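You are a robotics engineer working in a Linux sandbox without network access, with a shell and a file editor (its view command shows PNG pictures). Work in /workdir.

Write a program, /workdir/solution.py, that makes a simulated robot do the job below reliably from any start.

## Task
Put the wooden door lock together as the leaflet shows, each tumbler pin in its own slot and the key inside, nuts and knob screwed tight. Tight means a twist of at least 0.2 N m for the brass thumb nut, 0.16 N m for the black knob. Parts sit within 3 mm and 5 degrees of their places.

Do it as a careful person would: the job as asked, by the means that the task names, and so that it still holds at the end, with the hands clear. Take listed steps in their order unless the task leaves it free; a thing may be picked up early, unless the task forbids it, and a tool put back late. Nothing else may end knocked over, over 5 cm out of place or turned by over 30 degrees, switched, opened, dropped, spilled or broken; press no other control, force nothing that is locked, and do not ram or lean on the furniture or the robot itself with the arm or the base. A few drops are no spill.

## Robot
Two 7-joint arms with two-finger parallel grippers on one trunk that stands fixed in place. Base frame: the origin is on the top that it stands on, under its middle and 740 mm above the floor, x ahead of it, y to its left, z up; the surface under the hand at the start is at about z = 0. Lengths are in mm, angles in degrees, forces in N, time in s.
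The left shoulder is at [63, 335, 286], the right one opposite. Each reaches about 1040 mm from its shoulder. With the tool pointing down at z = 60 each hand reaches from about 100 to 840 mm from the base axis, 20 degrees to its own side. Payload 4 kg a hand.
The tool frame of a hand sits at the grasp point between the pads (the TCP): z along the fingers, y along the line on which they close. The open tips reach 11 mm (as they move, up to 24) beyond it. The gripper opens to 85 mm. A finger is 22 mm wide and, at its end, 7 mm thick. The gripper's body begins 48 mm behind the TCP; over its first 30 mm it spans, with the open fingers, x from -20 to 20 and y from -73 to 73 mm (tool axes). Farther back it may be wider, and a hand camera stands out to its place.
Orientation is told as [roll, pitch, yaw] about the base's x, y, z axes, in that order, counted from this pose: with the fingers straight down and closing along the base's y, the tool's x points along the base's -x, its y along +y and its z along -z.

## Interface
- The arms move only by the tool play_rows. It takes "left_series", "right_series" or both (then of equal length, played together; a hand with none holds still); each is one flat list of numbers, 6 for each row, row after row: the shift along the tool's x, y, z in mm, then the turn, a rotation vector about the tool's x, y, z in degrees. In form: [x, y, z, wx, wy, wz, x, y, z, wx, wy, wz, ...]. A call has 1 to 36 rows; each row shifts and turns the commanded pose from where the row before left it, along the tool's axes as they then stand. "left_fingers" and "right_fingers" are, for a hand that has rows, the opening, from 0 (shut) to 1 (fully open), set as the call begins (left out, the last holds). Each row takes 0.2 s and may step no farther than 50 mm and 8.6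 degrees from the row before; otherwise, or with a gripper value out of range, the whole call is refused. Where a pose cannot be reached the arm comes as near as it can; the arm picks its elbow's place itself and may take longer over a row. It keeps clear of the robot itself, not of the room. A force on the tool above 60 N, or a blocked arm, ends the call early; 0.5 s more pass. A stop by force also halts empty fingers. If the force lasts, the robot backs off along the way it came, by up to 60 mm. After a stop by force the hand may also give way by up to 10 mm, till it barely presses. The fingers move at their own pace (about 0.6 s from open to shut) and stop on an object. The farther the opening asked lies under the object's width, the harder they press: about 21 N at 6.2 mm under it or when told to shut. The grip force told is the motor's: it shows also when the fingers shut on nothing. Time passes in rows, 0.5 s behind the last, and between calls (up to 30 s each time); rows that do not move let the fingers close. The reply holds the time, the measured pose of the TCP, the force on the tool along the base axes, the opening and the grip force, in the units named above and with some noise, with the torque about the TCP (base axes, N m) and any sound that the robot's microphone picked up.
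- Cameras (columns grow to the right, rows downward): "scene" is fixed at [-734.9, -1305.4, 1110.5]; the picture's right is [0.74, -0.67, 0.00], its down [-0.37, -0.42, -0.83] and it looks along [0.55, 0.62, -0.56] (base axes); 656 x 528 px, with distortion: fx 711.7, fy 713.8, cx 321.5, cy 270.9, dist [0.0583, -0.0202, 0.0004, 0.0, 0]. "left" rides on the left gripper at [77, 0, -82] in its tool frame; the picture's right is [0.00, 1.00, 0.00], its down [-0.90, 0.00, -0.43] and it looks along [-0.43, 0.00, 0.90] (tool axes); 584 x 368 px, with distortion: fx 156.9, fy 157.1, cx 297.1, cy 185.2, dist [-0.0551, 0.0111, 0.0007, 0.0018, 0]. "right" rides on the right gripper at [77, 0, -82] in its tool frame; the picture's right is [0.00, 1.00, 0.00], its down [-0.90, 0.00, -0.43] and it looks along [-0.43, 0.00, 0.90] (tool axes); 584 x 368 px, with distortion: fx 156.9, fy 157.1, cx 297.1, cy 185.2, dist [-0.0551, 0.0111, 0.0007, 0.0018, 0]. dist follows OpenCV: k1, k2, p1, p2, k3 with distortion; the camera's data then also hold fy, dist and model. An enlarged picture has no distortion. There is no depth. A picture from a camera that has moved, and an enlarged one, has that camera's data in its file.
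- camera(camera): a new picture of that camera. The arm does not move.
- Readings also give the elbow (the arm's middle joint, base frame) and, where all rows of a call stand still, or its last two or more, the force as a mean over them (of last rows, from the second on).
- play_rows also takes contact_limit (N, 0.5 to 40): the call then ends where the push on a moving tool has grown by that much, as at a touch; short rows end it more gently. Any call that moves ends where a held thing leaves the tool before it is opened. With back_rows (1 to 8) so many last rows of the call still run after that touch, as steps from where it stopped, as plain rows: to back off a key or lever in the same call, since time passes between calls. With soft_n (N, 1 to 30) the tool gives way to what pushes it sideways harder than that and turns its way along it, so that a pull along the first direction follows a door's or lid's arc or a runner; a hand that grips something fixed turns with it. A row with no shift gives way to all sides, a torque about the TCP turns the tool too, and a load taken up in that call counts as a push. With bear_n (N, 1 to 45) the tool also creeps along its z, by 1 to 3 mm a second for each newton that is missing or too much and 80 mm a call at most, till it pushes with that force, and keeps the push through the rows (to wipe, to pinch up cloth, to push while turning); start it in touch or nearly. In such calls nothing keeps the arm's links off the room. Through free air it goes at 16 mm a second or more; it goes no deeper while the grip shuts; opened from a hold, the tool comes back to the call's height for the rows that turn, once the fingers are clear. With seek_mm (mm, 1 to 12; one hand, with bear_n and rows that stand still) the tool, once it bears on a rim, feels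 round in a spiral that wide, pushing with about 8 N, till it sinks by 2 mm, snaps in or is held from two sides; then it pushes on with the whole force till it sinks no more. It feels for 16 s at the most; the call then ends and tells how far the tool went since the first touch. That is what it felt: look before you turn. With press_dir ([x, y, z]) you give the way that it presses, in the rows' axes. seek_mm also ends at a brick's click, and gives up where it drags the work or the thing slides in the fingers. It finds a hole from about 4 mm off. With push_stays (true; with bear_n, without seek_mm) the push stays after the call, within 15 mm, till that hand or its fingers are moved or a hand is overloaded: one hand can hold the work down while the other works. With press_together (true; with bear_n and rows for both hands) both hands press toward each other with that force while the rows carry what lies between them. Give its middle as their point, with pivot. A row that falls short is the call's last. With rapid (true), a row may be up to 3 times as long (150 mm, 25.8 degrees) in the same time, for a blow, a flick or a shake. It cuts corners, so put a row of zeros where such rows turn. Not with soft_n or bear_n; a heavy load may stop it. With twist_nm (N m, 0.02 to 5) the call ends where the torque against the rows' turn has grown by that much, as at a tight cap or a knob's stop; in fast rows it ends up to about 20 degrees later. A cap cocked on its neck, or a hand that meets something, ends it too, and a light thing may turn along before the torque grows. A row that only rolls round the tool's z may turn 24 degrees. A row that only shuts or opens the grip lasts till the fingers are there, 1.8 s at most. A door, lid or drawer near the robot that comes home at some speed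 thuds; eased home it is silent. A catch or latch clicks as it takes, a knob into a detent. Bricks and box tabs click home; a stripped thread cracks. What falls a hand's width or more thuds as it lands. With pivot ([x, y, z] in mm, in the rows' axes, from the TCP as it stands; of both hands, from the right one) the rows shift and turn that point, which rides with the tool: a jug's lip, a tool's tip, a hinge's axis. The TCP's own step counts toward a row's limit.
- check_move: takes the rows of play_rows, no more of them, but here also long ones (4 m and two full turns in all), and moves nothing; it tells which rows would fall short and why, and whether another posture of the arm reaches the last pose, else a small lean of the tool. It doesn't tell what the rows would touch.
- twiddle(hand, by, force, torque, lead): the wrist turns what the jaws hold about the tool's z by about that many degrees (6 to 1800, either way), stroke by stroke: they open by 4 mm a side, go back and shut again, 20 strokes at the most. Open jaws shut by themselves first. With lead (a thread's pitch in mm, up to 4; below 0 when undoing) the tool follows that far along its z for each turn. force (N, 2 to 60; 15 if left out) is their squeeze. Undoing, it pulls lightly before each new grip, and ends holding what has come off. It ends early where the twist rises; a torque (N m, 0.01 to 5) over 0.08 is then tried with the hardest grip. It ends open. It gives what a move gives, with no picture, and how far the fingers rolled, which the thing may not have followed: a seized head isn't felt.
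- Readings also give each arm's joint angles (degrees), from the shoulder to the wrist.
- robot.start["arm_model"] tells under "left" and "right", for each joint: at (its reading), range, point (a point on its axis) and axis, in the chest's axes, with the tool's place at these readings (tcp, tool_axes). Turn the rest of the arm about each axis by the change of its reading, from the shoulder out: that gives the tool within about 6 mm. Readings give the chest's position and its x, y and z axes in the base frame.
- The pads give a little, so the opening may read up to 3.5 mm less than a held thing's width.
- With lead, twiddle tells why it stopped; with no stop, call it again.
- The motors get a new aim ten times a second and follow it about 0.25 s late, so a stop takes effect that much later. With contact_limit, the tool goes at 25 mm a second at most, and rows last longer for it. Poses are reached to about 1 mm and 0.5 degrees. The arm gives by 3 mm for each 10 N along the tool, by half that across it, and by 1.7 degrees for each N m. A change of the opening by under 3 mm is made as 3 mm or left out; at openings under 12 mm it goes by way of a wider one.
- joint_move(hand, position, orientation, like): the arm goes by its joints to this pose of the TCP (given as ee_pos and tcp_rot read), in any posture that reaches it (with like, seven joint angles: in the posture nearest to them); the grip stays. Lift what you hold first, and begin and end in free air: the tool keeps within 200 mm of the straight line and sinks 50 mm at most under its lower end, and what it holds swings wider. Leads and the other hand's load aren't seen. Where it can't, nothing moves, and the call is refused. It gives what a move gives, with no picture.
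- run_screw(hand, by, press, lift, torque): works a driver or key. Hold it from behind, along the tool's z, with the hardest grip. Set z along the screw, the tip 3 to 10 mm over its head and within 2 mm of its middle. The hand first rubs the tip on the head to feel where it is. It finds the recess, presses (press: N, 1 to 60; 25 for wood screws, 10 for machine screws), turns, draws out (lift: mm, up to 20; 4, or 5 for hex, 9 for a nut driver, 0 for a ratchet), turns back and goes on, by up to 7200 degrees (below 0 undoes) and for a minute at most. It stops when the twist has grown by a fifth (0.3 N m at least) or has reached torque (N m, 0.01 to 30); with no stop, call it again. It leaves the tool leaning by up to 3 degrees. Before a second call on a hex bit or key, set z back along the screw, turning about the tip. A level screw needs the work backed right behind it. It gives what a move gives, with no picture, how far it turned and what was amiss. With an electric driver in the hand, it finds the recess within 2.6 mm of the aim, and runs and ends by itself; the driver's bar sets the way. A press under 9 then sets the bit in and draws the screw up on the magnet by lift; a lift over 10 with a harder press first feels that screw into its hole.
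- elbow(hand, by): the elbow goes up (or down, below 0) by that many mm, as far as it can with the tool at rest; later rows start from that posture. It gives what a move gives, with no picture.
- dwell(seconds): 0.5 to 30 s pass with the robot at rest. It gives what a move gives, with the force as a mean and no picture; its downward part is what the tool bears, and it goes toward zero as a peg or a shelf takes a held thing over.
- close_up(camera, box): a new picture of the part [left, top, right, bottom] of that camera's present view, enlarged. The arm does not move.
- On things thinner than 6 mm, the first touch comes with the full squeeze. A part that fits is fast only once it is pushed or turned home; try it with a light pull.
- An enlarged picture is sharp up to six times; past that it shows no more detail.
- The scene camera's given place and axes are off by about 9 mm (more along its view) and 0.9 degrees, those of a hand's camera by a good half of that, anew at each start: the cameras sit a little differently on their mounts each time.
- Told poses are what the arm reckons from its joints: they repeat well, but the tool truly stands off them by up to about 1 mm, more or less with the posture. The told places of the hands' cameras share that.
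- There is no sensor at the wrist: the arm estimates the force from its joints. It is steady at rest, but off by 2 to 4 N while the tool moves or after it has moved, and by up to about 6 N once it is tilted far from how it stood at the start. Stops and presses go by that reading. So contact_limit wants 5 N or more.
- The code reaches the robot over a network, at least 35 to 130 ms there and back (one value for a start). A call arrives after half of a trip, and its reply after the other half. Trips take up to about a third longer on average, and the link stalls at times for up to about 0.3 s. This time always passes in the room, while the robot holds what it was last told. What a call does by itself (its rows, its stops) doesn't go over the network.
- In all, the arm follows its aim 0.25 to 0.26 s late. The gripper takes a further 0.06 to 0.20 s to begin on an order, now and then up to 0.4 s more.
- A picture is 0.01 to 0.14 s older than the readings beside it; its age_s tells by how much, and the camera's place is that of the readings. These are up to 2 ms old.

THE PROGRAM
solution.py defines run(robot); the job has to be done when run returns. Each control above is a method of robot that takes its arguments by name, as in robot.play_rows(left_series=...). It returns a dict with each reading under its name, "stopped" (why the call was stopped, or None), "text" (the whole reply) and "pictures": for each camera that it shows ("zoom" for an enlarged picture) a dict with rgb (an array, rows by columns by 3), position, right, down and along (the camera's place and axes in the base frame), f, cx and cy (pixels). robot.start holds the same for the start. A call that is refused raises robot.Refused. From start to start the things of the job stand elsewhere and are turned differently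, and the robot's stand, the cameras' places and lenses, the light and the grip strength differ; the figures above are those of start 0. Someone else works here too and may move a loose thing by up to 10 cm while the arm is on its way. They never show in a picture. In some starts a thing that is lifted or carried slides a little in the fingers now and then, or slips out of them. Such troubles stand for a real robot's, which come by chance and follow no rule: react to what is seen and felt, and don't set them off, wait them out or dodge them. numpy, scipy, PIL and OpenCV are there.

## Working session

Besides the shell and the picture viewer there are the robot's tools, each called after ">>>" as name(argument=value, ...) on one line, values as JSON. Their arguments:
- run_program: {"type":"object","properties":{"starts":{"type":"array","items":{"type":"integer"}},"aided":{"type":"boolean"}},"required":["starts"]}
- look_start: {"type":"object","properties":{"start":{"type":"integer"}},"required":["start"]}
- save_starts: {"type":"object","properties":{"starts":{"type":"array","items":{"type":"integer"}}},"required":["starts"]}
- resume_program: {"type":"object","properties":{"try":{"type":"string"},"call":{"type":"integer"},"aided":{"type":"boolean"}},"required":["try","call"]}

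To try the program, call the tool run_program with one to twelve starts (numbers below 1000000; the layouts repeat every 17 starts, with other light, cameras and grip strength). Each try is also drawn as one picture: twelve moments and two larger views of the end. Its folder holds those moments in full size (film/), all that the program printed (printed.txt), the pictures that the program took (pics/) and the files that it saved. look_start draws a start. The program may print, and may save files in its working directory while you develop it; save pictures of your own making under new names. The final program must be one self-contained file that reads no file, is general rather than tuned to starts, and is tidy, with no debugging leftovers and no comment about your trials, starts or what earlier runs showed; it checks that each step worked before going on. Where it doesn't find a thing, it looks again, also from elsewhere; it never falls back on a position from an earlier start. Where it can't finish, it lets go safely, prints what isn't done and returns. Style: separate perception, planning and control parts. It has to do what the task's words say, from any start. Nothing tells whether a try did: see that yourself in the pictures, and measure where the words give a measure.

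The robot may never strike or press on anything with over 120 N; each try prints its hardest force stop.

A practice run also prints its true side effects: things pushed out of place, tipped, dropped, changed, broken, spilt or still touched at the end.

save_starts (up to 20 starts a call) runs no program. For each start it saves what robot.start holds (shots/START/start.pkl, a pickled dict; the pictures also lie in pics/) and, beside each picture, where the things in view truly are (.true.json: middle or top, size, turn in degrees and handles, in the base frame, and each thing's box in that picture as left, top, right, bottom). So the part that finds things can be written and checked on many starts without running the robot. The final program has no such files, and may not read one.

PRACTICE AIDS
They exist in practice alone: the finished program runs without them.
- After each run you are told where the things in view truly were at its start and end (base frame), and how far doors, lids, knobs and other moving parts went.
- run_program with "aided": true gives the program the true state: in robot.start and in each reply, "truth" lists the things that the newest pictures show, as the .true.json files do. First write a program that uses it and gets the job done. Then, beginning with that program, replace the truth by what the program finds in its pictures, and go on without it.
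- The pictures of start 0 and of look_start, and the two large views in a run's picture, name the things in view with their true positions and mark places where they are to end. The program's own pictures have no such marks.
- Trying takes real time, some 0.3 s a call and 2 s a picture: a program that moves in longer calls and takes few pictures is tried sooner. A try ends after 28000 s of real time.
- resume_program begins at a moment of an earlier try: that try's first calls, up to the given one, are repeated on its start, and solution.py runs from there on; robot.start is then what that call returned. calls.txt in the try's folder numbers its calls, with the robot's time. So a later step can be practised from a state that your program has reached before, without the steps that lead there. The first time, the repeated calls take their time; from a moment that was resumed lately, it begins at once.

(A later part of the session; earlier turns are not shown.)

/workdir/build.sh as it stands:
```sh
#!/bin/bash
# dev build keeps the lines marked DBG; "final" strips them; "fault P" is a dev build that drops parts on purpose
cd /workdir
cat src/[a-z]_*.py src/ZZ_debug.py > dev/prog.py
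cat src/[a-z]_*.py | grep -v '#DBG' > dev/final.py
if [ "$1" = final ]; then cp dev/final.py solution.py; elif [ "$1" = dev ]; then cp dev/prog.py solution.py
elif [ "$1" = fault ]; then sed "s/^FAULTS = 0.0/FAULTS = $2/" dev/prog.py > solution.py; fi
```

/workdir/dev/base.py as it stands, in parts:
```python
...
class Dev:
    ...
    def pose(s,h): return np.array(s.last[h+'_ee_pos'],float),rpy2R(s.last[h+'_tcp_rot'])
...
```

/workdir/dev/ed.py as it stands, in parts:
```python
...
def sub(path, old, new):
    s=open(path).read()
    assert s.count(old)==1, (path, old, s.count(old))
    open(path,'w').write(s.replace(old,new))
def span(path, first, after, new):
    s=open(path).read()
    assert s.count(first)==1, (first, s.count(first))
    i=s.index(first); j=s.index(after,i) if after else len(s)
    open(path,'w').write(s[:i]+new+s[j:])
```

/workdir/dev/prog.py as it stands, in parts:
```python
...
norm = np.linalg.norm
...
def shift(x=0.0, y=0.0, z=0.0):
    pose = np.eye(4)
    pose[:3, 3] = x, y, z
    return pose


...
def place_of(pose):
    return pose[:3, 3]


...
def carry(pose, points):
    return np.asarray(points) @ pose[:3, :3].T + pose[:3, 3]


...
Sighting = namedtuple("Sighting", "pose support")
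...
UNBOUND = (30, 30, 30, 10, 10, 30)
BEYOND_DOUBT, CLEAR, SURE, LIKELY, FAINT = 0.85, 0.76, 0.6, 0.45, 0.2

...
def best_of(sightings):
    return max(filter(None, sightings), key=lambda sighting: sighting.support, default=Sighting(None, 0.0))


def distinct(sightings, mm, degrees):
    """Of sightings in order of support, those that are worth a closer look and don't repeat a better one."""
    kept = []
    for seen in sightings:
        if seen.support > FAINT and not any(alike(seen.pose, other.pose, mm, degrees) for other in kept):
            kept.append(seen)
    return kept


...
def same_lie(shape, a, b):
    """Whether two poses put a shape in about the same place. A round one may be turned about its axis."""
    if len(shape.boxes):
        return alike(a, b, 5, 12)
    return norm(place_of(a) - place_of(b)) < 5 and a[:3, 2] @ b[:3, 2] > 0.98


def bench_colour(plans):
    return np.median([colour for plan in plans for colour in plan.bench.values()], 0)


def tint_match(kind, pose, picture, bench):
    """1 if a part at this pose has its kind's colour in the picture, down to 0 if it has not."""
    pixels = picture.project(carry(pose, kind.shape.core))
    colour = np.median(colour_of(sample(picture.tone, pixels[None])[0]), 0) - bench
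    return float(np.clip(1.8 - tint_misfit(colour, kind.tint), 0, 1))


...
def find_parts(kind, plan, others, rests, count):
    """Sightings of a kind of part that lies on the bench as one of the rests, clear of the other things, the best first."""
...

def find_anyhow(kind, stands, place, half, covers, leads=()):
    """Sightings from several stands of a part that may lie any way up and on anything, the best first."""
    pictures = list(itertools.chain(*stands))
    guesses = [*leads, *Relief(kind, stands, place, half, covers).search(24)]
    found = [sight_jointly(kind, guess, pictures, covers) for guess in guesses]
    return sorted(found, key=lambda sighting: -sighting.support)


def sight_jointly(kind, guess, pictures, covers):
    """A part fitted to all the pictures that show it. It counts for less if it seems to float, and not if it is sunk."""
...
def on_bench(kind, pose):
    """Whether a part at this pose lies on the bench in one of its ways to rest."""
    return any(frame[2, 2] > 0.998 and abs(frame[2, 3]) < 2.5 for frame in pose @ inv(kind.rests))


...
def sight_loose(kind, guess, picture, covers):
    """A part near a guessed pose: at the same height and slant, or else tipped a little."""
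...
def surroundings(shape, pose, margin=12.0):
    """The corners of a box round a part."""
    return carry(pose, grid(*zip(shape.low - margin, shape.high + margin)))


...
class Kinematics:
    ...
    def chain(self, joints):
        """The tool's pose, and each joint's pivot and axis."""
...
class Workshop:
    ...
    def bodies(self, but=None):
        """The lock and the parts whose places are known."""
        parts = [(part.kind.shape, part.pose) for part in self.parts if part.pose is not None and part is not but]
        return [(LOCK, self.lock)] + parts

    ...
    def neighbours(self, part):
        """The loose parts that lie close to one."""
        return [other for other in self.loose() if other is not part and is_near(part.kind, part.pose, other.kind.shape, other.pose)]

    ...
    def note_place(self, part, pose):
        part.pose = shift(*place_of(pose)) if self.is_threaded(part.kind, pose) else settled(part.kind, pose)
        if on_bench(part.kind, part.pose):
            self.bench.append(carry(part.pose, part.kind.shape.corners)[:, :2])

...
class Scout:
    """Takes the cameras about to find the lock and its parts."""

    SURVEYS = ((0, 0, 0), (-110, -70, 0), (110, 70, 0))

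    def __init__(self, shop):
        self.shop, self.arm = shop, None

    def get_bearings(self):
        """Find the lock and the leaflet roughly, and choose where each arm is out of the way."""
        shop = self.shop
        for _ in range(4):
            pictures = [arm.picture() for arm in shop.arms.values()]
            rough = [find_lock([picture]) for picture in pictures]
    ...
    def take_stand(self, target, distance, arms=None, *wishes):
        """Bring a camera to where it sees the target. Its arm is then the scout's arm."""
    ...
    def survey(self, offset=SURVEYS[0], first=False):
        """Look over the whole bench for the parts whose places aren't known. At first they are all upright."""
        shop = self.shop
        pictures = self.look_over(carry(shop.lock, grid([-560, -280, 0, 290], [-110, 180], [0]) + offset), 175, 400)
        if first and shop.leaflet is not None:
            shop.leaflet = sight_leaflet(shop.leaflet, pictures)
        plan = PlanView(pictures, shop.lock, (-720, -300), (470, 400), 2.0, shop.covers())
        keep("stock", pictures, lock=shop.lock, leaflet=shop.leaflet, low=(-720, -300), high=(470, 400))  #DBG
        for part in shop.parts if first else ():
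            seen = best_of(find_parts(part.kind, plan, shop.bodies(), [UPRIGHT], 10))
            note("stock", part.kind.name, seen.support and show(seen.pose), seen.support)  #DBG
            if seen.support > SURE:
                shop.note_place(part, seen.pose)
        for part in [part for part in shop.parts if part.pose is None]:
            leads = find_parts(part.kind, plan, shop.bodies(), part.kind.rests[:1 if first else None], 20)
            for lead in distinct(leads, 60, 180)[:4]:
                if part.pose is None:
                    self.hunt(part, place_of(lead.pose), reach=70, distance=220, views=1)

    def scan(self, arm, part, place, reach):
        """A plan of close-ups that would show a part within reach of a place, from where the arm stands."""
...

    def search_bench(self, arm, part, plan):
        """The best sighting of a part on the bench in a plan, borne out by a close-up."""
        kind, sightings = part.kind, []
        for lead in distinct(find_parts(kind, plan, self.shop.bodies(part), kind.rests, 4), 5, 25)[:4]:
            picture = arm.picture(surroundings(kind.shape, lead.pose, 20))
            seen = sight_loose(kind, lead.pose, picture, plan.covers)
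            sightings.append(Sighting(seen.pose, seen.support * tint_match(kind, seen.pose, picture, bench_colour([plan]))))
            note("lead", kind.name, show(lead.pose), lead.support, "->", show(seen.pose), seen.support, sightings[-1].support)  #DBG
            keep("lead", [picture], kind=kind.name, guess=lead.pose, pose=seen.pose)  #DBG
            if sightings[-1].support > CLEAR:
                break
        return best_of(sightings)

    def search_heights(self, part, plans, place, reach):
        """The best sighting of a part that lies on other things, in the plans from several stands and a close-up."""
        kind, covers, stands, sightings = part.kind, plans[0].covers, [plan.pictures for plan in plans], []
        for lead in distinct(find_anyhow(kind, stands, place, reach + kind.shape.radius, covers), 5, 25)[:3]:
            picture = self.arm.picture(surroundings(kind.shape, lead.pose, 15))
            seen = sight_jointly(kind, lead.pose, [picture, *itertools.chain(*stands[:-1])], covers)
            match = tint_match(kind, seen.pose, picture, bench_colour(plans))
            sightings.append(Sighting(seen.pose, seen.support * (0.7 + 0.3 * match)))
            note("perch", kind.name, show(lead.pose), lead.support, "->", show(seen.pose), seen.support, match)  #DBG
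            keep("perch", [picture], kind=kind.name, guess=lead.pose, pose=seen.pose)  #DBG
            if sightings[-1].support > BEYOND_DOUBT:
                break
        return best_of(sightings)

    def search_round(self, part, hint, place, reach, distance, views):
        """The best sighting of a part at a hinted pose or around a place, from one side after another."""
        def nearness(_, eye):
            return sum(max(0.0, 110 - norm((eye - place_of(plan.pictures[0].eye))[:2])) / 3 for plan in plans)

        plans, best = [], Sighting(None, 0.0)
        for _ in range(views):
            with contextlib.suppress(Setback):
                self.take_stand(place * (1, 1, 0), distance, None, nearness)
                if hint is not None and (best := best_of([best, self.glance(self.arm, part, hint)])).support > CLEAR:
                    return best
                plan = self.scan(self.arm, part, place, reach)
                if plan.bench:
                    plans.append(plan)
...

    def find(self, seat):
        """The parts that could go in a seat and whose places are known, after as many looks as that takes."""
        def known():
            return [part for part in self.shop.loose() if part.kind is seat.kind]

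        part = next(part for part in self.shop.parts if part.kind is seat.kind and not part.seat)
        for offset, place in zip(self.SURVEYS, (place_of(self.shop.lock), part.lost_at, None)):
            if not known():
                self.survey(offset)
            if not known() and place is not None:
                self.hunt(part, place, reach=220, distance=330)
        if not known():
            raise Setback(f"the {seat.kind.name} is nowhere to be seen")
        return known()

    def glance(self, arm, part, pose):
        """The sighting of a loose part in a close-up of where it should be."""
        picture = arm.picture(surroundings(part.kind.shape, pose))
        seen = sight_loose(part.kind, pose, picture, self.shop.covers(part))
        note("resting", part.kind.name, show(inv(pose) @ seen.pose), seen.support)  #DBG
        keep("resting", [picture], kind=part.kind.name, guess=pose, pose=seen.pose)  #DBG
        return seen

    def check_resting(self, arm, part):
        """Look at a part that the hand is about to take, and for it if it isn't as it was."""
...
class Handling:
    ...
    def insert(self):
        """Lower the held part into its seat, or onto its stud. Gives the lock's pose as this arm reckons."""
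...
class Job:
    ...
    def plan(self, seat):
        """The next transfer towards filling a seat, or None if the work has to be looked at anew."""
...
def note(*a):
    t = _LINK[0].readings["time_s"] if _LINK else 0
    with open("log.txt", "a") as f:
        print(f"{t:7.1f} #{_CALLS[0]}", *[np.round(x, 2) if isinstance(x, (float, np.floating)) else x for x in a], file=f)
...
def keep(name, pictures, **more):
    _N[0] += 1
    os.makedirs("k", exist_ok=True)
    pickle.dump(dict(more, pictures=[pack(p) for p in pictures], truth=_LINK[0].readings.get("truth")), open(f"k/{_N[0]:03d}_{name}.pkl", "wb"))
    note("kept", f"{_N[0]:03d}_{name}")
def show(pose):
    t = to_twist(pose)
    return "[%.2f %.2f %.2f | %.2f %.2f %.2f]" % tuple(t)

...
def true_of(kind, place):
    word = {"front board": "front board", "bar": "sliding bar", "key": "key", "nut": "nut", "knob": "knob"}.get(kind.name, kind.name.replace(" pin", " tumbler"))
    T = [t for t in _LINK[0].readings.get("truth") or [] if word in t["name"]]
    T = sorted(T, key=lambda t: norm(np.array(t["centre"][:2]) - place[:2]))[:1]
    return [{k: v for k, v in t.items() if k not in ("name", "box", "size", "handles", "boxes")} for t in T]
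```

```bash
cd /workdir; sed -n 301,700p src/e_job.py; cat src/ZZ_debug.py
```

```text
        """The sighting of a loose part in a close-up of where it should be."""
        picture = arm.picture(surroundings(part.kind.shape, pose))
        seen = sight_loose(part.kind, pose, picture, self.shop.covers(part))
        note("resting", part.kind.name, show(inv(pose) @ seen.pose), seen.support)  #DBG
        keep("resting", [picture], kind=part.kind.name, guess=pose, pose=seen.pose)  #DBG
        return seen

    def check_resting(self, arm, part):
        """Look at a part that the hand is about to take, and for it if it isn't as it was."""
        known = part.pose
        seen = self.glance(arm, part, known)
        if seen.support < (CLEAR if on_bench(part.kind, known) else SURE):
            other = self.search_bench(arm, part, self.scan(arm, part, place_of(known), 110))
            seen = other if other.support > seen.support + 0.05 else seen
        if seen.support < (LIKELY + SURE) / 2:
            raise Setback(f"the {part.kind.name} isn't where it was")
        self.shop.note_place(part, seen.pose)

    def check_held(self, arm, part, held, covers=()):
        """Look at the part in the hand. Gives its pose in the tool's frame."""
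        shape = part.kind.shape
        near = shape.skin[norm(carry(held, shape.skin), axis=1) < 110]
        picture = arm.picture(carry(arm.tool @ held, grid(*zip(near.min(0) - 8, near.max(0) + 8))))
        seen = sight_held(part.kind, picture.tool @ held, [picture], covers)
        note("held", part.kind.name, show(shift(0, 0, -18) @ inv(picture.tool) @ seen.pose @ inv(held) @ shift(0, 0, 18)), seen.support, arm.opening)  #DBG
        keep("held", [picture], kind=part.kind.name, guess=picture.tool @ held, pose=seen.pose)  #DBG
        if seen.support < LIKELY:
            raise Setback(f"the {part.kind.name} can't be made out in the hand")
        return inv(picture.tool) @ seen.pose

    def check_lock(self, arm, point, covers=()):
        """Where the lock stands as this arm reckons in its present posture, above all around a point."""
        shop = self.shop
        covers = [(part.kind.shape, part.pose) for part in shop.parts if part.seat] + list(covers)
        view = View(arm.camera, arm.tool, arm.opening)
        edges = carry(shop.lock, LOCK.edges_from(carry(inv(shop.lock), place_of(view.eye)))[0])
        edges = edges[view.shows(edges, covers)]
        picture = arm.picture(np.r_[[point], edges[np.argsort(norm(edges - point, axis=1))[:250]]])
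        frame = shift(*point) @ spin(Z, heading(shop.lock))
        seen = fit(LOCK, shop.lock, [picture], FIXED, (2.5, 1.5, 0.8, 0.5), covers, frame)
        note("lockfit", show(inv(shop.lock) @ seen.pose), seen.support)  #DBG
        keep("lockfit", [picture], guess=shop.lock, pose=seen.pose, covers=[(s.boxes, s.drums, p) for s, p in covers])  #DBG
        return seen.pose if seen.support > LIKELY else shop.lock

    def check_seated(self, arm, part, seat, lock):
        """Look at a part in a seat. Gives how far it is off, or None if it isn't seen there."""
        goal = lock @ seat.pose
        picture = arm.picture(surroundings(part.kind.shape, goal))
        seen = sight_seated(seat, goal, picture, self.shop.bodies(part))
        note("CHECK", part.kind.name, show(inv(goal) @ seen.pose), seen.support)  #DBG
        keep("check", [picture], kind=part.kind.name, guess=goal, pose=seen.pose)  #DBG
        return seat_error(part.kind, seen.pose, goal) if seen.support > LIKELY else None

    def review(self):
        """Look over the parts that are in and in sight. Those that are found elsewhere count as loose again."""
        shop, middle = self.shop, carry(self.shop.lock, (0, 0, 45))
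        self.take_stand(middle, 240)
        arm = self.arm
        view, lock, doubtful = View(arm.camera, arm.tool, arm.opening), self.check_lock(arm, middle), []
        for part in [part for part in shop.parts if part.seat]:
            if view.shows(carry(part.pose, part.kind.shape.core + 2 * Z), shop.bodies(part)).mean() > 0.15:
                error = self.check_seated(arm, part, part.seat, lock)
                doubtful += [part] * (error is None or not in_seat(error))
        for part in doubtful:
            seat, part.seat = part.seat, None
            self.hunt(part, place_of(part.pose), reach=60, distance=230)
            if part.pose is None or in_place(seat, part.pose, shop.lock):
                shop.put_in(part, seat)


class Handling:
    """One transfer of a part, from the hand's coming to its leaving."""

    def __init__(self, shop, scout, transfer):
        self.shop, self.scout, self.transfer = shop, scout, transfer
        self.arm, self.part, self.seat = shop.arms[transfer.side], transfer.part, transfer.seat
        self.held = None
        self.opening = transfer.pick.opening

    def carry_out(self):
        if not self.take():
            return
        if self.transfer.put is None:
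            self.leave_squared()
        elif not self.arm.holds(self.transfer.width):
            raise Setback(f"the fingers didn't close on the {self.part.kind.name}")
        elif self.seat is None:
            self.carry_over()
            self.set_down(self.transfer.put)
        elif on_stud(self.seat, self.part.pose, self.shop.lock):
            self.finish(self.shop.lock, again=True)
        else:
            self.carry_over()
            self.finish(self.insert())

    def take(self):
        """Close the fingers on the part. Tells whether it still lay as planned."""
        arm, part, pick = self.arm, self.part, self.transfer.pick
        on_part = inv(part.pose) @ pick.pose @ pick.hold
        planned = part.pose @ on_part
        self.shop.send(arm, pick.posture, above(planned, pick.rise))
        arm.set_fingers(pick.opening)
        self.scout.check_resting(arm, part)
        tool = part.pose @ self.unturned(on_part, planned)
        if not alike(tool, planned, 6, 6):
            return False
        arm.move(above(tool, min(LAST_STRETCH, pick.rise)))
        if arm.feel(tool):
            raise Setback(f"the fingers met something on their way to the {part.kind.name}")
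        seen = self.scout.glance(arm, part, part.pose)
        if seen.support < LIKELY or not alike(UPRIGHT, seat_error(part.kind, seen.pose, part.pose), 4, 5):
            raise Setback(f"the {part.kind.name} has been moved")
        arm.set_fingers(0)
        note("gripped", arm.opening, arm.reading("gripper_force"))  #DBG
        return True

    def leave_squared(self):
        """Let go of a part that the fingers have only turned into line, and see how it lies."""
        self.part.pose = self.transfer.pick.pose
        self.let_go(self.transfer.pick)
        self.scout.check_resting(self.arm, self.part)

    def unturned(self, on_part, planned):
        """The tool's pose on the part, for the turn of the part that is nearest to the plan."""
        turns = range(0, 360, 2) if self.part.kind.turns == ROUND else self.part.kind.turns
        return max((spin(Z, turn) @ on_part for turn in turns), key=lambda pose: np.trace(
            (inv(planned) @ self.part.pose @ pose)[:3, :3]))

    def load(self):
        """Points of the held part in the tool's frame, or None."""
        return None if self.held is None else carry(self.held, self.part.kind.shape.skin)

    def rise(self, height):
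        arm = self.arm
        arm.move(self.shop.room(arm, self.part).way_up(arm.aim, height, arm.opening, self.load()), 20)

    def carry_over(self):
        arm, pick = self.arm, self.transfer.pick
        self.held, self.part.pose = inv(pick.hold), None
        self.rise(pick.rise)
        self.held = self.scout.check_held(arm, self.part, self.held)
        inject(self)  #DBG
        self.bring(self.transfer.put)

    def bring(self, access):
        """Carry the part over the place where it is to go."""
        hover = lifted(access.pose @ inv(self.held), access.rise)
        self.shop.travel(self.arm, access.posture, hover, self.load())

    def let_go(self, access):
        arm, self.held, self.opening = self.arm, None, access.opening
        arm.move(lifted(arm.aim, max(0.0, arm.tool[2, 3] - arm.aim[2, 3])))
        arm.set_fingers(access.opening)
        hold = arm.aim
        arm.move(above(hold, 14), 5)
        if lean(hold @ spin(X, 90)) < 85:
            arm.move(above(hold, LAST_STRETCH), 5)
        arm.move(above(hold, access.rise), 20)

    def set_down(self, access):
        arm = self.arm
        self.held = self.scout.check_held(arm, self.part, self.held)
        tool = access.pose @ inv(self.held)
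        if arm.feel(lifted(tool, 5)) and arm.tool[2, 3] > tool[2, 3] + 7:
            raise Setback(f"something is in the way of the {self.part.kind.name}")
        arm.feel(lifted(tool, -2), 1.5)
        self.let_go(access)
        self.shop.note_place(self.part, fallen(self.part.kind, access.pose))
        self.scout.check_resting(arm, self.part)

    def insert(self):
        """Lower the held part into its seat, or onto its stud. Gives the lock's pose as this arm reckons."""
        arm, part, seat, scout = self.arm, self.part, self.seat, self.scout
        local = inv(self.shop.lock) @ self.transfer.put.pose
        depth = seat.rim - local[2, 3]

        def error():
            return inv(lock @ local) @ arm.tool @ self.held

        def is_in():
            return error()[2, 3] < (depth - 2.5 if seat.thread else 1.5) and lean(error()) < 3

        for nudge in ((0, 0), (0, 0), (0.6, 0.6), (-0.6, -0.6), (0.6, -0.6), (-0.6, 0.6)):
            for height in (depth + 4, depth + 3):
                self.held = scout.check_held(arm, part, self.held)
                point = place_of(arm.tool) * (1, 1, 0) + seat.rim * Z
                lock = scout.check_lock(arm, point, [(part.kind.shape, arm.tool @ self.held)])
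                tool = lock @ shift(*nudge) @ local @ inv(self.held)
                note("off", show(error()))  #DBG
                arm.move(lifted(tool, height), 15)
            touched = arm.feel(lifted(tool, 4), 2.5) or arm.feel(lifted(tool, -2), 1.5)
            note("down", touched, show(error()), arm.reading("wrist_force"))  #DBG
            if seat.thread and touched and not is_in():
                arm.seek()
            self.held = scout.check_held(arm, part, self.held, self.shop.bodies())
            note("seated", show(error()))  #DBG
            if is_in():
                return lock
            arm.move(lifted(arm.aim, depth + 12 - error()[2, 3]), 10)
        raise Setback(f"the {part.kind.name} doesn't go in")

    def screw(self, lock):
        """Turn the held part down its stud, stroke by stroke, till it has stood fast three times running.

        A last stroke goes on to half as much twist again, or till the fingers slip."""
        arm, thread, put = self.arm, self.seat.thread, self.transfer.put
        self.held, self.opening = None, put.opening
        point = place_of(lock @ self.seat.pose)
        midway = shift(*point) @ spin(Z, heading(put.pose)) @ put.hold
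        (back, forth), height = put.sweep, self.part.pose[2, 3] - point[2]
        angle, stops = 0.0, 0
        while stops < 3 and height > -3 * thread.pitch:
            sink = np.clip(height, 0, thread.pitch * (forth - angle) / 360)
            turned, stopped = arm.turn(point, forth - angle, sink, twist_nm=thread.twist)
            angle, height = angle + turned, height - thread.pitch * max(turned, 20) / 360
            stops = 1 + stops * (turned < 50) if stopped and "torque" in stopped else 0
            note("stroke", round(turned), 0, height, stops)  #DBG
            arm.set_fingers(put.opening)
            arm.home_in(lifted(about(point, -angle) @ midway, max(height, 0)))
            arm.turn(point, -back - angle)
            angle = -back
            arm.set_fingers(0)
            if not arm.holds(self.transfer.width):
                raise Setback(f"the {self.part.kind.name} is off its stud")
        arm.turn(point, back + min(forth, 24), twist_nm=1.5 * thread.twist)
        note("stroke", round(back + heading(midway @ inv(arm.tool))), 0, height, 9)  #DBG

    def finish(self, lock, again=False):
        """Screw the part tight if it has a thread, let go of it and see that it sits.

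        A screwed part that seems to stand a little high is left to be turned again, but only once."""
        part, seat = self.part, self.seat
        if seat.thread:
            part.pose = part.pose if self.held is None else self.arm.tool @ self.held
            lock = shift(*(place_of(part.pose) - place_of(lock @ seat.pose))[:2]) @ lock
            self.screw(lock)
        self.let_go(self.transfer.put)
        part.pose = lock @ seat.pose
        error = self.scout.check_seated(self.arm, part, seat, lock)
        if error is None or not (seat.thread or in_seat(error)):
            raise Setback(f"the {part.kind.name} doesn't sit")
        if seat.thread and error[2, 3] > (2.6 if again else 1.2):
            part.pose = lifted(part.pose, error[2, 3])
        else:
            self.shop.put_in(part, seat)

    def back_out(self):
        """After a setback: put down what is still held, get the hand clear, and look for the part."""
        arm, part = self.arm, self.part
        if self.held is not None:
            arm.set_fingers(0)
            if arm.holds(self.transfer.width):
                self.put_back()
        place = place_of(arm.tool if part.pose is None else part.pose)
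        arm.set_fingers(max(self.opening, arm.opening))
        if arm.aim[2, 3] < 110:
            arm.move(above(arm.aim, 15), 5)
        self.rise(max(5.0, 125 - arm.aim[2, 3]))
        self.scout.recover(part, place)

    def put_back(self):
        """Set the part down where it came from or, failing that, right where the hand is."""
        arm = self.arm
        with contextlib.suppress(Setback):
            self.rise(np.clip(CLEAR_OF_STUDS - carry(arm.aim, self.load())[:, 2].min(), 1, 60))
            self.bring(self.transfer.pick)
        if arm.holds(self.transfer.width):
            arm.feel(lifted(arm.aim, -carry(arm.aim, self.load())[:, 2].min() - 2))
        self.held = None


class Job:
    """The leaflet's steps, one after another."""

    TRIES, DEAD_END = 20, 5
    REVIEWED_STEPS = (3, 4)

    def __init__(self, robot):
        self.shop = Workshop(robot)
        self.scout = Scout(self.shop)
        self.review_due = False

    def empty_seats(self):
        return [seat for seat in SEATS if not any(part.seat is seat for part in self.shop.parts)]

    def choose(self, parts, ways):
        """The best transfer of any of the parts, by the first of the planner's ways that yields one. Or None."""
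        shop, planners = self.shop, []
        for part in parts:
            rooms = {side: shop.room(arm, part) for side, arm in shop.arms.items()}
            seat = next(seat for seat in self.empty_seats() if seat.kind is part.kind)
            planners.append(Planner(rooms, {side: arm.joints for side, arm in shop.arms.items()}, part, seat, shop.lock, shop.free_places))
        return next(filter(None, (cheapest(map(way, planners)) for way in ways)), None)

    def plan(self, seat):
        """The next transfer towards filling a seat, or None if the work has to be looked at anew."""
        shop, parts = self.shop, self.scout.find(seat)
        for part in parts:
            if in_place(seat, part.pose, shop.lock):
                return shop.put_in(part, seat)
        if in_the_way := shop.in_the_way(seat):
            parts, ways = in_the_way[:1], [Planner.relay, Planner.righting]
            parts[0].seat = None
        elif self.review_due:
            self.review_due = False
            return self.scout.review()
        elif threaded := [part for part in parts if on_stud(seat, part.pose, shop.lock)]:
            parts, ways = threaded, [Planner.resumed]
        else:
            ways = [Planner.direct, Planner.relay, Planner.skewed, Planner.righting]
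        transfer = self.choose(parts, ways) or self.choose(shop.neighbours(parts[0]), [Planner.righting])
        if transfer is None:
            shop.misses.clear()
            self.scout.recover(parts[0], place_of(parts[0].pose))
            raise Setback(f"no hand gets at the {parts[0].kind.name}")
        return transfer

    def advance(self, seat):
        transfer = self.plan(seat)
        if transfer:
            note("PLAN", transfer.part.kind.name, transfer.side, "relay" * (transfer.seat is None), "tilt", lean(transfer.pick.pose @ transfer.pick.hold), transfer.put and (round(lean(transfer.put.pose @ transfer.put.hold)), round(lean(transfer.put.pose)), transfer.put.opening, transfer.put.sweep), transfer.cost, transfer.pick.opening)  #DBG
            handling = Handling(self.shop, self.scout, transfer)
            try:
                handling.carry_out()
            except Setback as setback:
                note("SETBACK", setback, show(handling.arm.tool), handling.arm.opening)  #DBG
                print(f"Trying again: {setback}.")
                save_state(self.shop, handling)  #DBG
                self.shop.misses.append(transfer.pick.pose @ transfer.pick.hold)
                self.review_due |= transfer.part.pose is None and not seat.thread and seat is not SEATS[0]
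                handling.back_out()

    def prepare(self):
        self.scout.get_bearings()
        for arm in self.shop.arms.values():
            self.scout.calibrate(arm)
        self.scout.survey(first=True)

    def assemble(self):
        tries = Counter()
        while seats := self.empty_seats():
            seat = seats[0]
            tries[id(seat)] += 1
            if tries[id(seat)] > self.TRIES:
                raise Setback(f"the {seat.kind.name} won't go in its place")
            save_state(self.shop)  #DBG
            try:
                self.advance(seat)
                self.review_due |= seat.step in self.REVIEWED_STEPS and all(other.step > seat.step for other in self.empty_seats())
            except Setback as setback:
                tries[id(seat)] += self.DEAD_END
                note("SETBACK outer", setback)  #DBG
                print(f"Trying again: {setback}.")

    def withdraw(self):
        """Get both hands clear of the work."""
        for arm in self.shop.parks:
            with contextlib.suppress(Setback):
                self.shop.park(arm)


def run(robot):
    job = Job(robot)
    try:
        job.prepare()
        job.assemble()
        print("The lock is together.")
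    except Setback as setback:
        note("FAILED", setback)  #DBG
        print(f"Given up: {setback}. Not in place: {', '.join(seat.kind.name for seat in job.empty_seats())}.")
    job.withdraw()


import pickle, time, os, sys
np.set_printoptions(suppress=True, precision=2, linewidth=200)
_LINK = []
def note(*a):
    t = _LINK[0].readings["time_s"] if _LINK else 0
    with open("log.txt", "a") as f:
        print(f"{t:7.1f} #{_CALLS[0]}", *[np.round(x, 2) if isinstance(x, (float, np.floating)) else x for x in a], file=f)
def pack(p):
    return dict(rgb=p.rgb, f=p.lens.focal[0], cx=p.lens.centre[0], cy=p.lens.centre[1], tool=p.tool, mount=p.camera.mount, opening=p.opening)
def unpack(d):
    cam = Camera.__new__(Camera); cam.mount = d["mount"]; cam.told_mount = d["mount"]; cam.lens = Lens(d)
    e = d["tool"] @ d["mount"]
    return Picture(dict(d, position=e[:3, 3], right=e[:3, 0], down=e[:3, 1], along=e[:3, 2]), cam, d["tool"][:3, 3], d.get("opening", 85))
_N = [0]
def keep(name, pictures, **more):
    _N[0] += 1
    os.makedirs("k", exist_ok=True)
    pickle.dump(dict(more, pictures=[pack(p) for p in pictures], truth=_LINK[0].readings.get("truth")), open(f"k/{_N[0]:03d}_{name}.pkl", "wb"))
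    note("kept", f"{_N[0]:03d}_{name}")
def show(pose):
    t = to_twist(pose)
    return "[%.2f %.2f %.2f | %.2f %.2f %.2f]" % tuple(t)

_CALLS = [0]
def heard(control, reply):
    _CALLS[0] += 1
    for line in reply.get("text", "").split("\n"):
        if any(w in line.lower() for w in ("sound", "heard", "thud", "click", "crack")):
            note("  HEARD", line)

def save_state(shop, handling=None):
    os.makedirs("st", exist_ok=True)
    start = {k: v for k, v in shop.link.robot.start.items() if k != "pictures"}
    start["pictures"] = {s: dict(shop.link.robot.start["pictures"][s], rgb=np.zeros((368, 584, 0), np.uint8)) for s in shop.arms}
    d = dict(start=start, readings={k: v for k, v in shop.link.readings.items() if k != "pictures"}, lock=shop.lock, leaflet=shop.leaflet, bench=shop.bench, parks={a.side: j for a, j in shop.parks.items()},
             mounts={s: a.camera.mount for s, a in shop.arms.items()}, aims={s: a.aim for s, a in shop.arms.items()},
             parts=[(p.pose, next((i for i, s in enumerate(SEATS) if s is p.seat), None)) for p in shop.parts], calls=_CALLS[0])
    if handling:
        T = handling.transfer
        d["handling"] = (T.side, shop.parts.index(T.part), T.width, tuple(T.pick), tuple(T.put), next((i for i, s in enumerate(SEATS) if s is T.seat), None), handling.held, handling.opening)
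    pickle.dump(d, open(f"st/{_CALLS[0]:04d}{'h' if handling else ''}.pkl", "wb"))

def load_state(robot, d):
    class Proxy:
        start = d["start"]
        def __getattr__(self, name): return getattr(robot, name)
    job = Job(Proxy()); shop = job.shop
    shop.link.readings.update(d["readings"]); _CALLS[0] = d["calls"]
    shop.lock, shop.leaflet, shop.bench = d["lock"], d["leaflet"], d["bench"]
    for s, a in shop.arms.items():
        shop.parks[a], a.camera.mount, a.aim = d["parks"][s], d["mounts"][s], d["aims"][s]
    for p, (pose, i) in zip(shop.parts, d["parts"]):
        p.pose, p.seat = pose, None if i is None else SEATS[i]
    handling = None
    if "handling" in d:
        side, k, width, pick, put, i, held, opening = d["handling"]
        handling = Handling(shop, job.scout, Transfer(0, side, shop.parts[k], width, Access(*pick), Access(*put), None if i is None else SEATS[i]))
        handling.held, handling.opening = held, opening
    return job, handling

FAULTS = 0.0
_RNG = np.random.default_rng()
_DROPS = Counter()
def inject(h):
    """Practice only: let the part fall somewhere along its way."""
    name = h.part.kind.name
    if h.seat is None or _DROPS[name] >= (2 if name == "nut" else 1) or _RNG.random() > FAULTS:
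        return
    _DROPS[name] += 1
    arm, put = h.arm, h.transfer.put
    router = Router(h.shop.room(arm, parked=False), arm.joints, put.posture, arm.opening, h.load())
    way = [arm.joints] + next(router.ways())
    at = _RNG.uniform(0.35, 1.0) * (len(way) - 1); i = min(int(at), len(way) - 2)
    for stop in way[1:i + 1] + [way[i] + (at - i) * (way[i + 1] - way[i])]:
        arm.swing_to(stop)
    tilted = lifted(arm.aim, _RNG.uniform(5, 40)) @ spin(_RNG.normal(size=3) * (1, 1, 0), 9.0 if h.part.kind.shape.radius < 60 else 3.0)
    if router.room.hand_clearance(tilted, 60, h.load()) > 8 and arm.kinematics.stretch(tilted) < 700:
        arm.move(tilted)
    arm.set_fingers(min(85, h.transfer.width + 8)); arm.set_fingers(0)
    raise Setback("INJECTED drop")

def true_of(kind, place):
    word = {"front board": "front board", "bar": "sliding bar", "key": "key", "nut": "nut", "knob": "knob"}.get(kind.name, kind.name.replace(" pin", " tumbler"))
    T = [t for t in _LINK[0].readings.get("truth") or [] if word in t["name"]]
    T = sorted(T, key=lambda t: norm(np.array(t["centre"][:2]) - place[:2]))[:1]
    return [{k: v for k, v in t.items() if k not in ("name", "box", "size", "handles", "boxes")} for t in T]
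```

```bash
cd /workdir; cat dev/ed.py; cat dev/mkresume.py; cat dev/t_state.py; cat dev/s.sh; cat dev/t_drop.py; ls runs | tail -20
```

```text
a,b,c,d,e=[f'/workdir/src/{n}.py' for n in ('a_models','b_perception','c_planning','d_control','e_job')]
def sub(path, old, new):
    s=open(path).read()
    assert s.count(old)==1, (path, old, s.count(old))
    open(path,'w').write(s.replace(old,new))
def span(path, first, after, new):
    s=open(path).read()
    assert s.count(first)==1, (first, s.count(first))
    i=s.index(first); j=s.index(after,i) if after else len(s)
    open(path,'w').write(s[:i]+new+s[j:])
# usage: mkresume.py RUN STATE [file with extra code that may use job, shop, scout, handling]
import sys,base64,subprocess,textwrap
subprocess.run('/workdir/build.sh')
blob=base64.b64encode(open(f'/workdir/runs/{sys.argv[1]}/st/{sys.argv[2]}.pkl','rb').read()).decode()
body=open(sys.argv[3]).read() if len(sys.argv)>3 else 'if handling: handling.back_out()\njob.assemble()\njob.withdraw()\n'
open('/workdir/solution.py','w').write(open('/workdir/dev/prog.py').read()+f'''

def run(robot):
    import base64
    job, handling = load_state(robot, pickle.loads(base64.b64decode("{blob}")))
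    shop, scout = job.shop, job.scout
'''+textwrap.indent(body,'    '))
from t_plan import *
def load(run,st):
    r=R(); r.Refused=Exception
    return load_state(r,pickle.load(open(f'/workdir/runs/{run}/st/{st}.pkl','rb')))
if __name__=='__main__':
    job,_=load('021_start40','0563'); shop=job.shop
    true=shift(481,308)@spin(Z,1)@shift(0,-96,0)@LEAFLET_LEAN
    print('leaflet',show(inv(true)@shop.leaflet))
    T=job.plan(job.empty_seats()[0]); arm=shop.arms[T.side]; K=arm.kinematics
    print(describe(T),T.pick.posture,T.put.posture,show(T.pick.pose@T.pick.hold))
    def report(start,way,opening,load):
        for a,b in zip([start]+way,way):
            print('leg',a,b)
            for j in np.linspace(a,b,9):
                tool=K.forward(j); body=K.body(j); d=LEAFLET.distance(carry(inv(true),body[:-3]))
                print('  ',place_of(tool).round(),'hand',round(LEAFLET.distance(carry(inv(true)@tool,hand_skin(opening))).min()),'link',d.argmin(),round(d.min()-46))
    w=next(Router(shop.room(arm,parked=False),arm.joints,T.pick.posture,36).ways()); report(arm.joints,w,36,None)
    T.part.pose=None
    w=next(Router(shop.room(arm,parked=False),T.pick.posture,T.put.posture,26).ways()); report(T.pick.posture,w,26,None)
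#!/bin/bash
# short summary of the runs with this prefix
for d in /workdir/runs/$1*; do echo "== $(basename $d) t=$(tail -1 $d/log.txt | cut -c1-14) | $(tail -1 $d/printed.txt | cut -c1-200)"; grep -E "SETBACK|FAILED|HUNT|HEARD|seek|REFUSED" $d/log.txt | cut -c1-${2:-170}; done
from t_plan import *
def state(s,k):
    job=make(s); shop=job.shop
    for seat in SEATS[:k]:
        shop.put_in(next(p for p in shop.parts if p.kind is seat.kind and not p.seat),seat)
    job.scout.recover=lambda *a:None
    return job,next(p for p in shop.parts if p.kind is SEATS[k].kind and not p.seat)
def dropped(job,part,rng,mode):
    shop=job.shop; kind=part.kind; things=shop.covers(part); sk=np.r_[kind.shape.skin,kind.shape.creases[0]]
    def gap(p): return clearance(carry(p,sk),things,floor=-1e9)
    while True:
        r=rng.integers(len(kind.rests)); rest=kind.rests[r]
        if mode=='lock': xy=carry(shop.lock,np.r_[rng.uniform([-150,-95],[150,95]),0])
        else: a=rng.random(); xy=(1-a)*place_of(part.pose)+a*place_of(shop.lock)+rng.normal(size=3)*60
        p=shift(*xy[:2])@spin(Z,rng.uniform(0,360))@rest
        if mode=='lock':
            h=80.0
            while h>0 and gap(lifted(p,h))>0.2: h-=max(0.2,gap(lifted(p,h))-0.1)
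            if h<=0: continue
            p=lifted(p,h); P=carry(p,sk); d=np.min([s.distance(carry(inv(a),P)) for s,a in things],0); C=P[d<1][:,:2]
            try: ok=Delaunay(C+rng.normal(size=C.shape)*1.0).find_simplex(carry(p,kind.shape.core).mean(0)[:2])>=0
            except Exception: ok=False
            if ok: return p,r
        elif gap(p)>0:
            if mode=='roll':
                w=np.exp(1j*rng.uniform(0,6.28)); w=shift(w.real,w.imag); n=0
                while n<150 and gap(w@p)>0.2: p=w@p; n+=1
                if n==150: continue
            return p,r
if __name__=='__main__':
  mode,k,n=sys.argv[1],int(sys.argv[2]),int(sys.argv[3]); seeds=[int(x) for x in sys.argv[4:]] or range(n)
  for i in seeds:
    rng=np.random.default_rng(i+100*k); s=int(rng.integers(17)); job,part=state(s,k); shop=job.shop; seat=SEATS[k]
    p,r=dropped(job,part,rng,mode)
    for o in shop.parts:
        if o is not part and o.kind is part.kind and not o.seat: o.pose=None
    shop.note_place(part,p); out=[]; t0=time.time(); at=carry(inv(shop.lock)@p,part.kind.shape.middle).round()
    for _ in range(6):
        try: T=job.plan(seat)
        except Setback as e: out.append('!!FAIL'); break
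        if T is None: out.append('in'); break
        out.append(f"{T.side[0]} t{lean(T.pick.pose@T.pick.hold):.0f}>{lean(T.put.pose@T.put.hold) if T.put else -1:.0f} w{T.width:.0f}+{T.pick.opening-T.width:.0f} L{np.degrees(np.arccos(np.clip((T.put or T.pick).pose[2,2],-1,1))):.0f} c{T.cost:.0f}|")
        if T.seat: break
        shop.note_place(part,fallen(part.kind,(T.put or T.pick).pose))
    print(i,'lay',s,part.kind.name,'rest',r,at,f'yaw {heading(inv(shop.lock)@p@inv(part.kind.rests[r])):.0f} {time.time()-t0:.0f}s',*out,flush=True)
017_start44
017_start46
018_start34
019_start34
020_start34
021_start35
021_start36
021_start38
021_start40
021_start44
021_start50
022_start0
022_start20
022_start22
022_start25
022_start28
022_start32
023_start52
023_start54
023_start58
```

```bash
cd /workdir; cp -r src dev/src_ctx9; cat > /tmp/e1.py <<'EOF'
import sys; sys.path.insert(0,'/workdir/dev')
from ed import *
span(e,'    def search_bench(self, arm, part, plan):','    def find(self, seat):','''    def search_bench(self, arm, part, plan):
        """Sightings of a part in close-ups of the spots where a plan seems to show it on the bench."""
        kind, sightings = part.kind, []
        for lead in distinct(find_parts(kind, plan, self.shop.bodies(part), kind.rests, 4), 5, 25)[:4]:
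            picture = arm.picture(surroundings(kind.shape, lead.pose, 20))
            seen = sight_loose(kind, lead.pose, picture, plan.covers)
            sightings.append(Sighting(seen.pose, seen.support * tint_match(kind, seen.pose, picture, bench_colour([plan]))))
            note("lead", kind.name, show(lead.pose), lead.support, "->", show(seen.pose), seen.support, sightings[-1].support)  #DBG
            keep("lead", [picture], kind=kind.name, guess=lead.pose, pose=seen.pose)  #DBG
            if best_at_rest(kind, sightings).support > CLEAR:
                break
        return sightings

    def search_jointly(self, part, plans, leads, place, reach):
        """The best sighting of a part that may lie on other things, in the plans from several stands and a close-up."""
        kind, covers, stands, sightings = part.kind, plans[0].covers, [plan.pictures for plan in plans], []
        for lead in distinct(find_anyhow(kind, stands, place, reach + kind.shape.radius, covers, leads), 5, 25)[:3]:
            picture = self.arm.picture(surroundings(kind.shape, lead.pose, 15))
            seen = sight_jointly(kind, lead.pose, [picture, *itertools.chain(*stands[:-1])], covers)
            match = tint_match(kind, seen.pose, picture, bench_colour(plans))
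            sightings.append(Sighting(seen.pose, seen.support * (0.6 + 0.4 * match)))
            note("perch", kind.name, show(lead.pose), lead.support, "->", show(seen.pose), seen.support, match)  #DBG
            keep("perch", [picture], kind=kind.name, guess=lead.pose, pose=seen.pose)  #DBG
            if sightings[-1].support > BEYOND_DOUBT:
                break
        return best_of(sightings)

    def search_round(self, part, hint, place, reach, distance, least=0.0):
        """The best sighting of a part at a hinted pose or around a place, from up to three sides.

        One side will do for a part that is clearly as hinted or on the bench, or if no lead has the `least` support."""
        def nearness(_, eye):
            return sum(max(0.0, 110 - norm((eye - place_of(plan.pictures[0].eye))[:2])) / 3 for plan in plans)

        plans, leads = [], []
        for _ in range(3):
            with contextlib.suppress(Setback):
                self.take_stand(place * (1, 1, 0), distance, None, nearness)
                if hint is not None:
                    leads.append(self.glance(self.arm, part, hint))
                    if leads[-1].support > CLEAR and same_lie(part.kind.shape, hint, leads[-1].pose):
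                        return leads[-1]
                if (plan := self.scan(self.arm, part, place, reach)).bench:
                    plans.append(plan)
                    leads += self.search_bench(self.arm, part, plan)
            if best_at_rest(part.kind, leads).support > CLEAR or best_of(leads).support < least:
                return best_at_rest(part.kind, leads)
        if len(plans) < 2:
            return best_at_rest(part.kind, leads)
        return self.search_jointly(part, plans, [lead.pose for lead in leads], place, reach)

    def hunt(self, part, place, reach=170, distance=280, least=0.0):
        """Look for a part around a place, and once more from closer by where that leaves a doubt."""
        hint, part.pose = part.pose, None
        seen = self.search_round(part, hint, place, reach, distance, least)
        if max(least, DOUBTFUL) < seen.support < (SURE + CLEAR) / 2:
            place = carry(seen.pose, part.kind.shape.middle)
            seen = best_of([seen, self.search_round(part, seen.pose, place, 50, 220)])
        note("HUNT", part.kind.name, seen.support and show(seen.pose @ shift(*part.kind.shape.middle)), seen.support, true_of(part.kind, place if seen.pose is None else place_of(seen.pose)))  #DBG
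        if seen.support > SURE or (seen.support > FAIR and on_bench(part.kind, seen.pose)):
            self.shop.note_place(part, seen.pose)

    def recover(self, part, place):
        """Look for a part that has got away near a place, and at the loose ones that it may have pushed."""
        if part.pose is None or part.lost_at is None:
            part.lost_at = place
        self.hunt(part, place)
        for other in self.shop.neighbours(part) if part.pose is not None else ():
            with contextlib.suppress(Setback):
                self.check_resting(self.arm, other)

''')
sub(e,'''            for lead in distinct(leads, 60, 180)[:4]:
                if part.pose is None:
                    self.hunt(part, place_of(lead.pose), reach=70, distance=220, views=1)''','''            for lead in distinct([lead for lead in leads if lead.pose[0, 3] > self.REAR], 60, 180)[:4]:
                if part.pose is None:
                    self.hunt(part, place_of(lead.pose), reach=70, distance=220, least=LIKELY)''')
sub(e,'''    SURVEYS = ((0, 0, 0), (-110, -70, 0), (110, 70, 0))
''','''    SURVEYS = ((0, 0, 0), (-110, -70, 0), (110, 70, 0))
    REAR = -40.0
''')
sub(e,'''        seen = self.glance(arm, part, known)
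        if seen.support < (CLEAR if on_bench(part.kind, known) else SURE):
            other = self.search_bench(arm, part, self.scan(arm, part, place_of(known), 110))
            seen = other if other.support > seen.support + 0.05 else seen
        if seen.support < (LIKELY + SURE) / 2:''','''        plain, least = (CLEAR, FAIR) if on_bench(part.kind, known) else (SURE, LIKELY)
        seen = self.glance(arm, part, known)
        if seen.support < plain:
            other = best_at_rest(part.kind, self.search_bench(arm, part, self.scan(arm, part, place_of(known), 110)))
            seen = other if other.support > max(FAIR, seen.support + 0.05) else seen
        if seen.support < least:''')
sub(b,'BEYOND_DOUBT, CLEAR, SURE, LIKELY, FAINT = 0.85, 0.76, 0.6, 0.45, 0.2','BEYOND_DOUBT, CLEAR, SURE, FAIR, LIKELY, DOUBTFUL, FAINT = 0.85, 0.76, 0.6, 0.52, 0.45, 0.33, 0.2')
sub(b,'''def distinct(sightings, mm, degrees):''','''def best_at_rest(kind, sightings):
    """The best of the sightings that have the part on the bench in one of its ways to rest."""
    return best_of(seen for seen in sightings if on_bench(kind, seen.pose))


def distinct(sightings, mm, degrees):''')
sub(b,'def find_anyhow(kind, stands, place, half, covers, leads=()):','def find_anyhow(kind, stands, place, half, covers, leads):')
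EOF
python /tmp/e1.py; grep -n "find_anyhow\|search_heights" -r dev/*.py | grep -v "prog.py\|final.py"; ./build.sh; cat dev/names.py | head -30; python dev/names.py
```

```text
dev/e1.py:151:span(b,'def find_perched','def sight_jointly','''def find_anyhow(kind, stands, place, half, covers, leads=()):
dev/t_perch.py:4:    res=find_anyhow(kind,[x[1] for x in D],d['place'],d['reach']+shape.radius,covers)
dev/t_syn.py:20:    res=distinct(find_anyhow(kind,stands,place,reach+shape.radius,covers),5,25)
import ast,builtins,sys
src=open(sys.argv[1] if len(sys.argv)>1 else '/workdir/dev/prog.py').read(); t=ast.parse(src)
defined=set(dir(builtins)); top=set()
for n in ast.walk(t):
    if isinstance(n,(ast.FunctionDef,ast.ClassDef)): defined.add(n.name); top.add(n.name)
    if isinstance(n,ast.Name) and isinstance(n.ctx,ast.Store): defined.add(n.id); top.add(n.id)
    if isinstance(n,ast.arg): defined.add(n.arg)
    if isinstance(n,(ast.Import,ast.ImportFrom)): x={(a.asname or a.name).split('.')[0] for a in n.names}; defined|=x; top|=x
    if isinstance(n,ast.ExceptHandler) and n.name: defined.add(n.name)
used={n.id for n in ast.walk(t) if isinstance(n,ast.Name) and isinstance(n.ctx,ast.Load)}|{n.attr for n in ast.walk(t) if isinstance(n,ast.Attribute)}
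print('undefined',{n.id for n in ast.walk(t) if isinstance(n,ast.Name) and n.id not in defined},'unused',top-used)
undefined set() unused {'load_state', 'time', '__getattr__', '_', 'run'}
```

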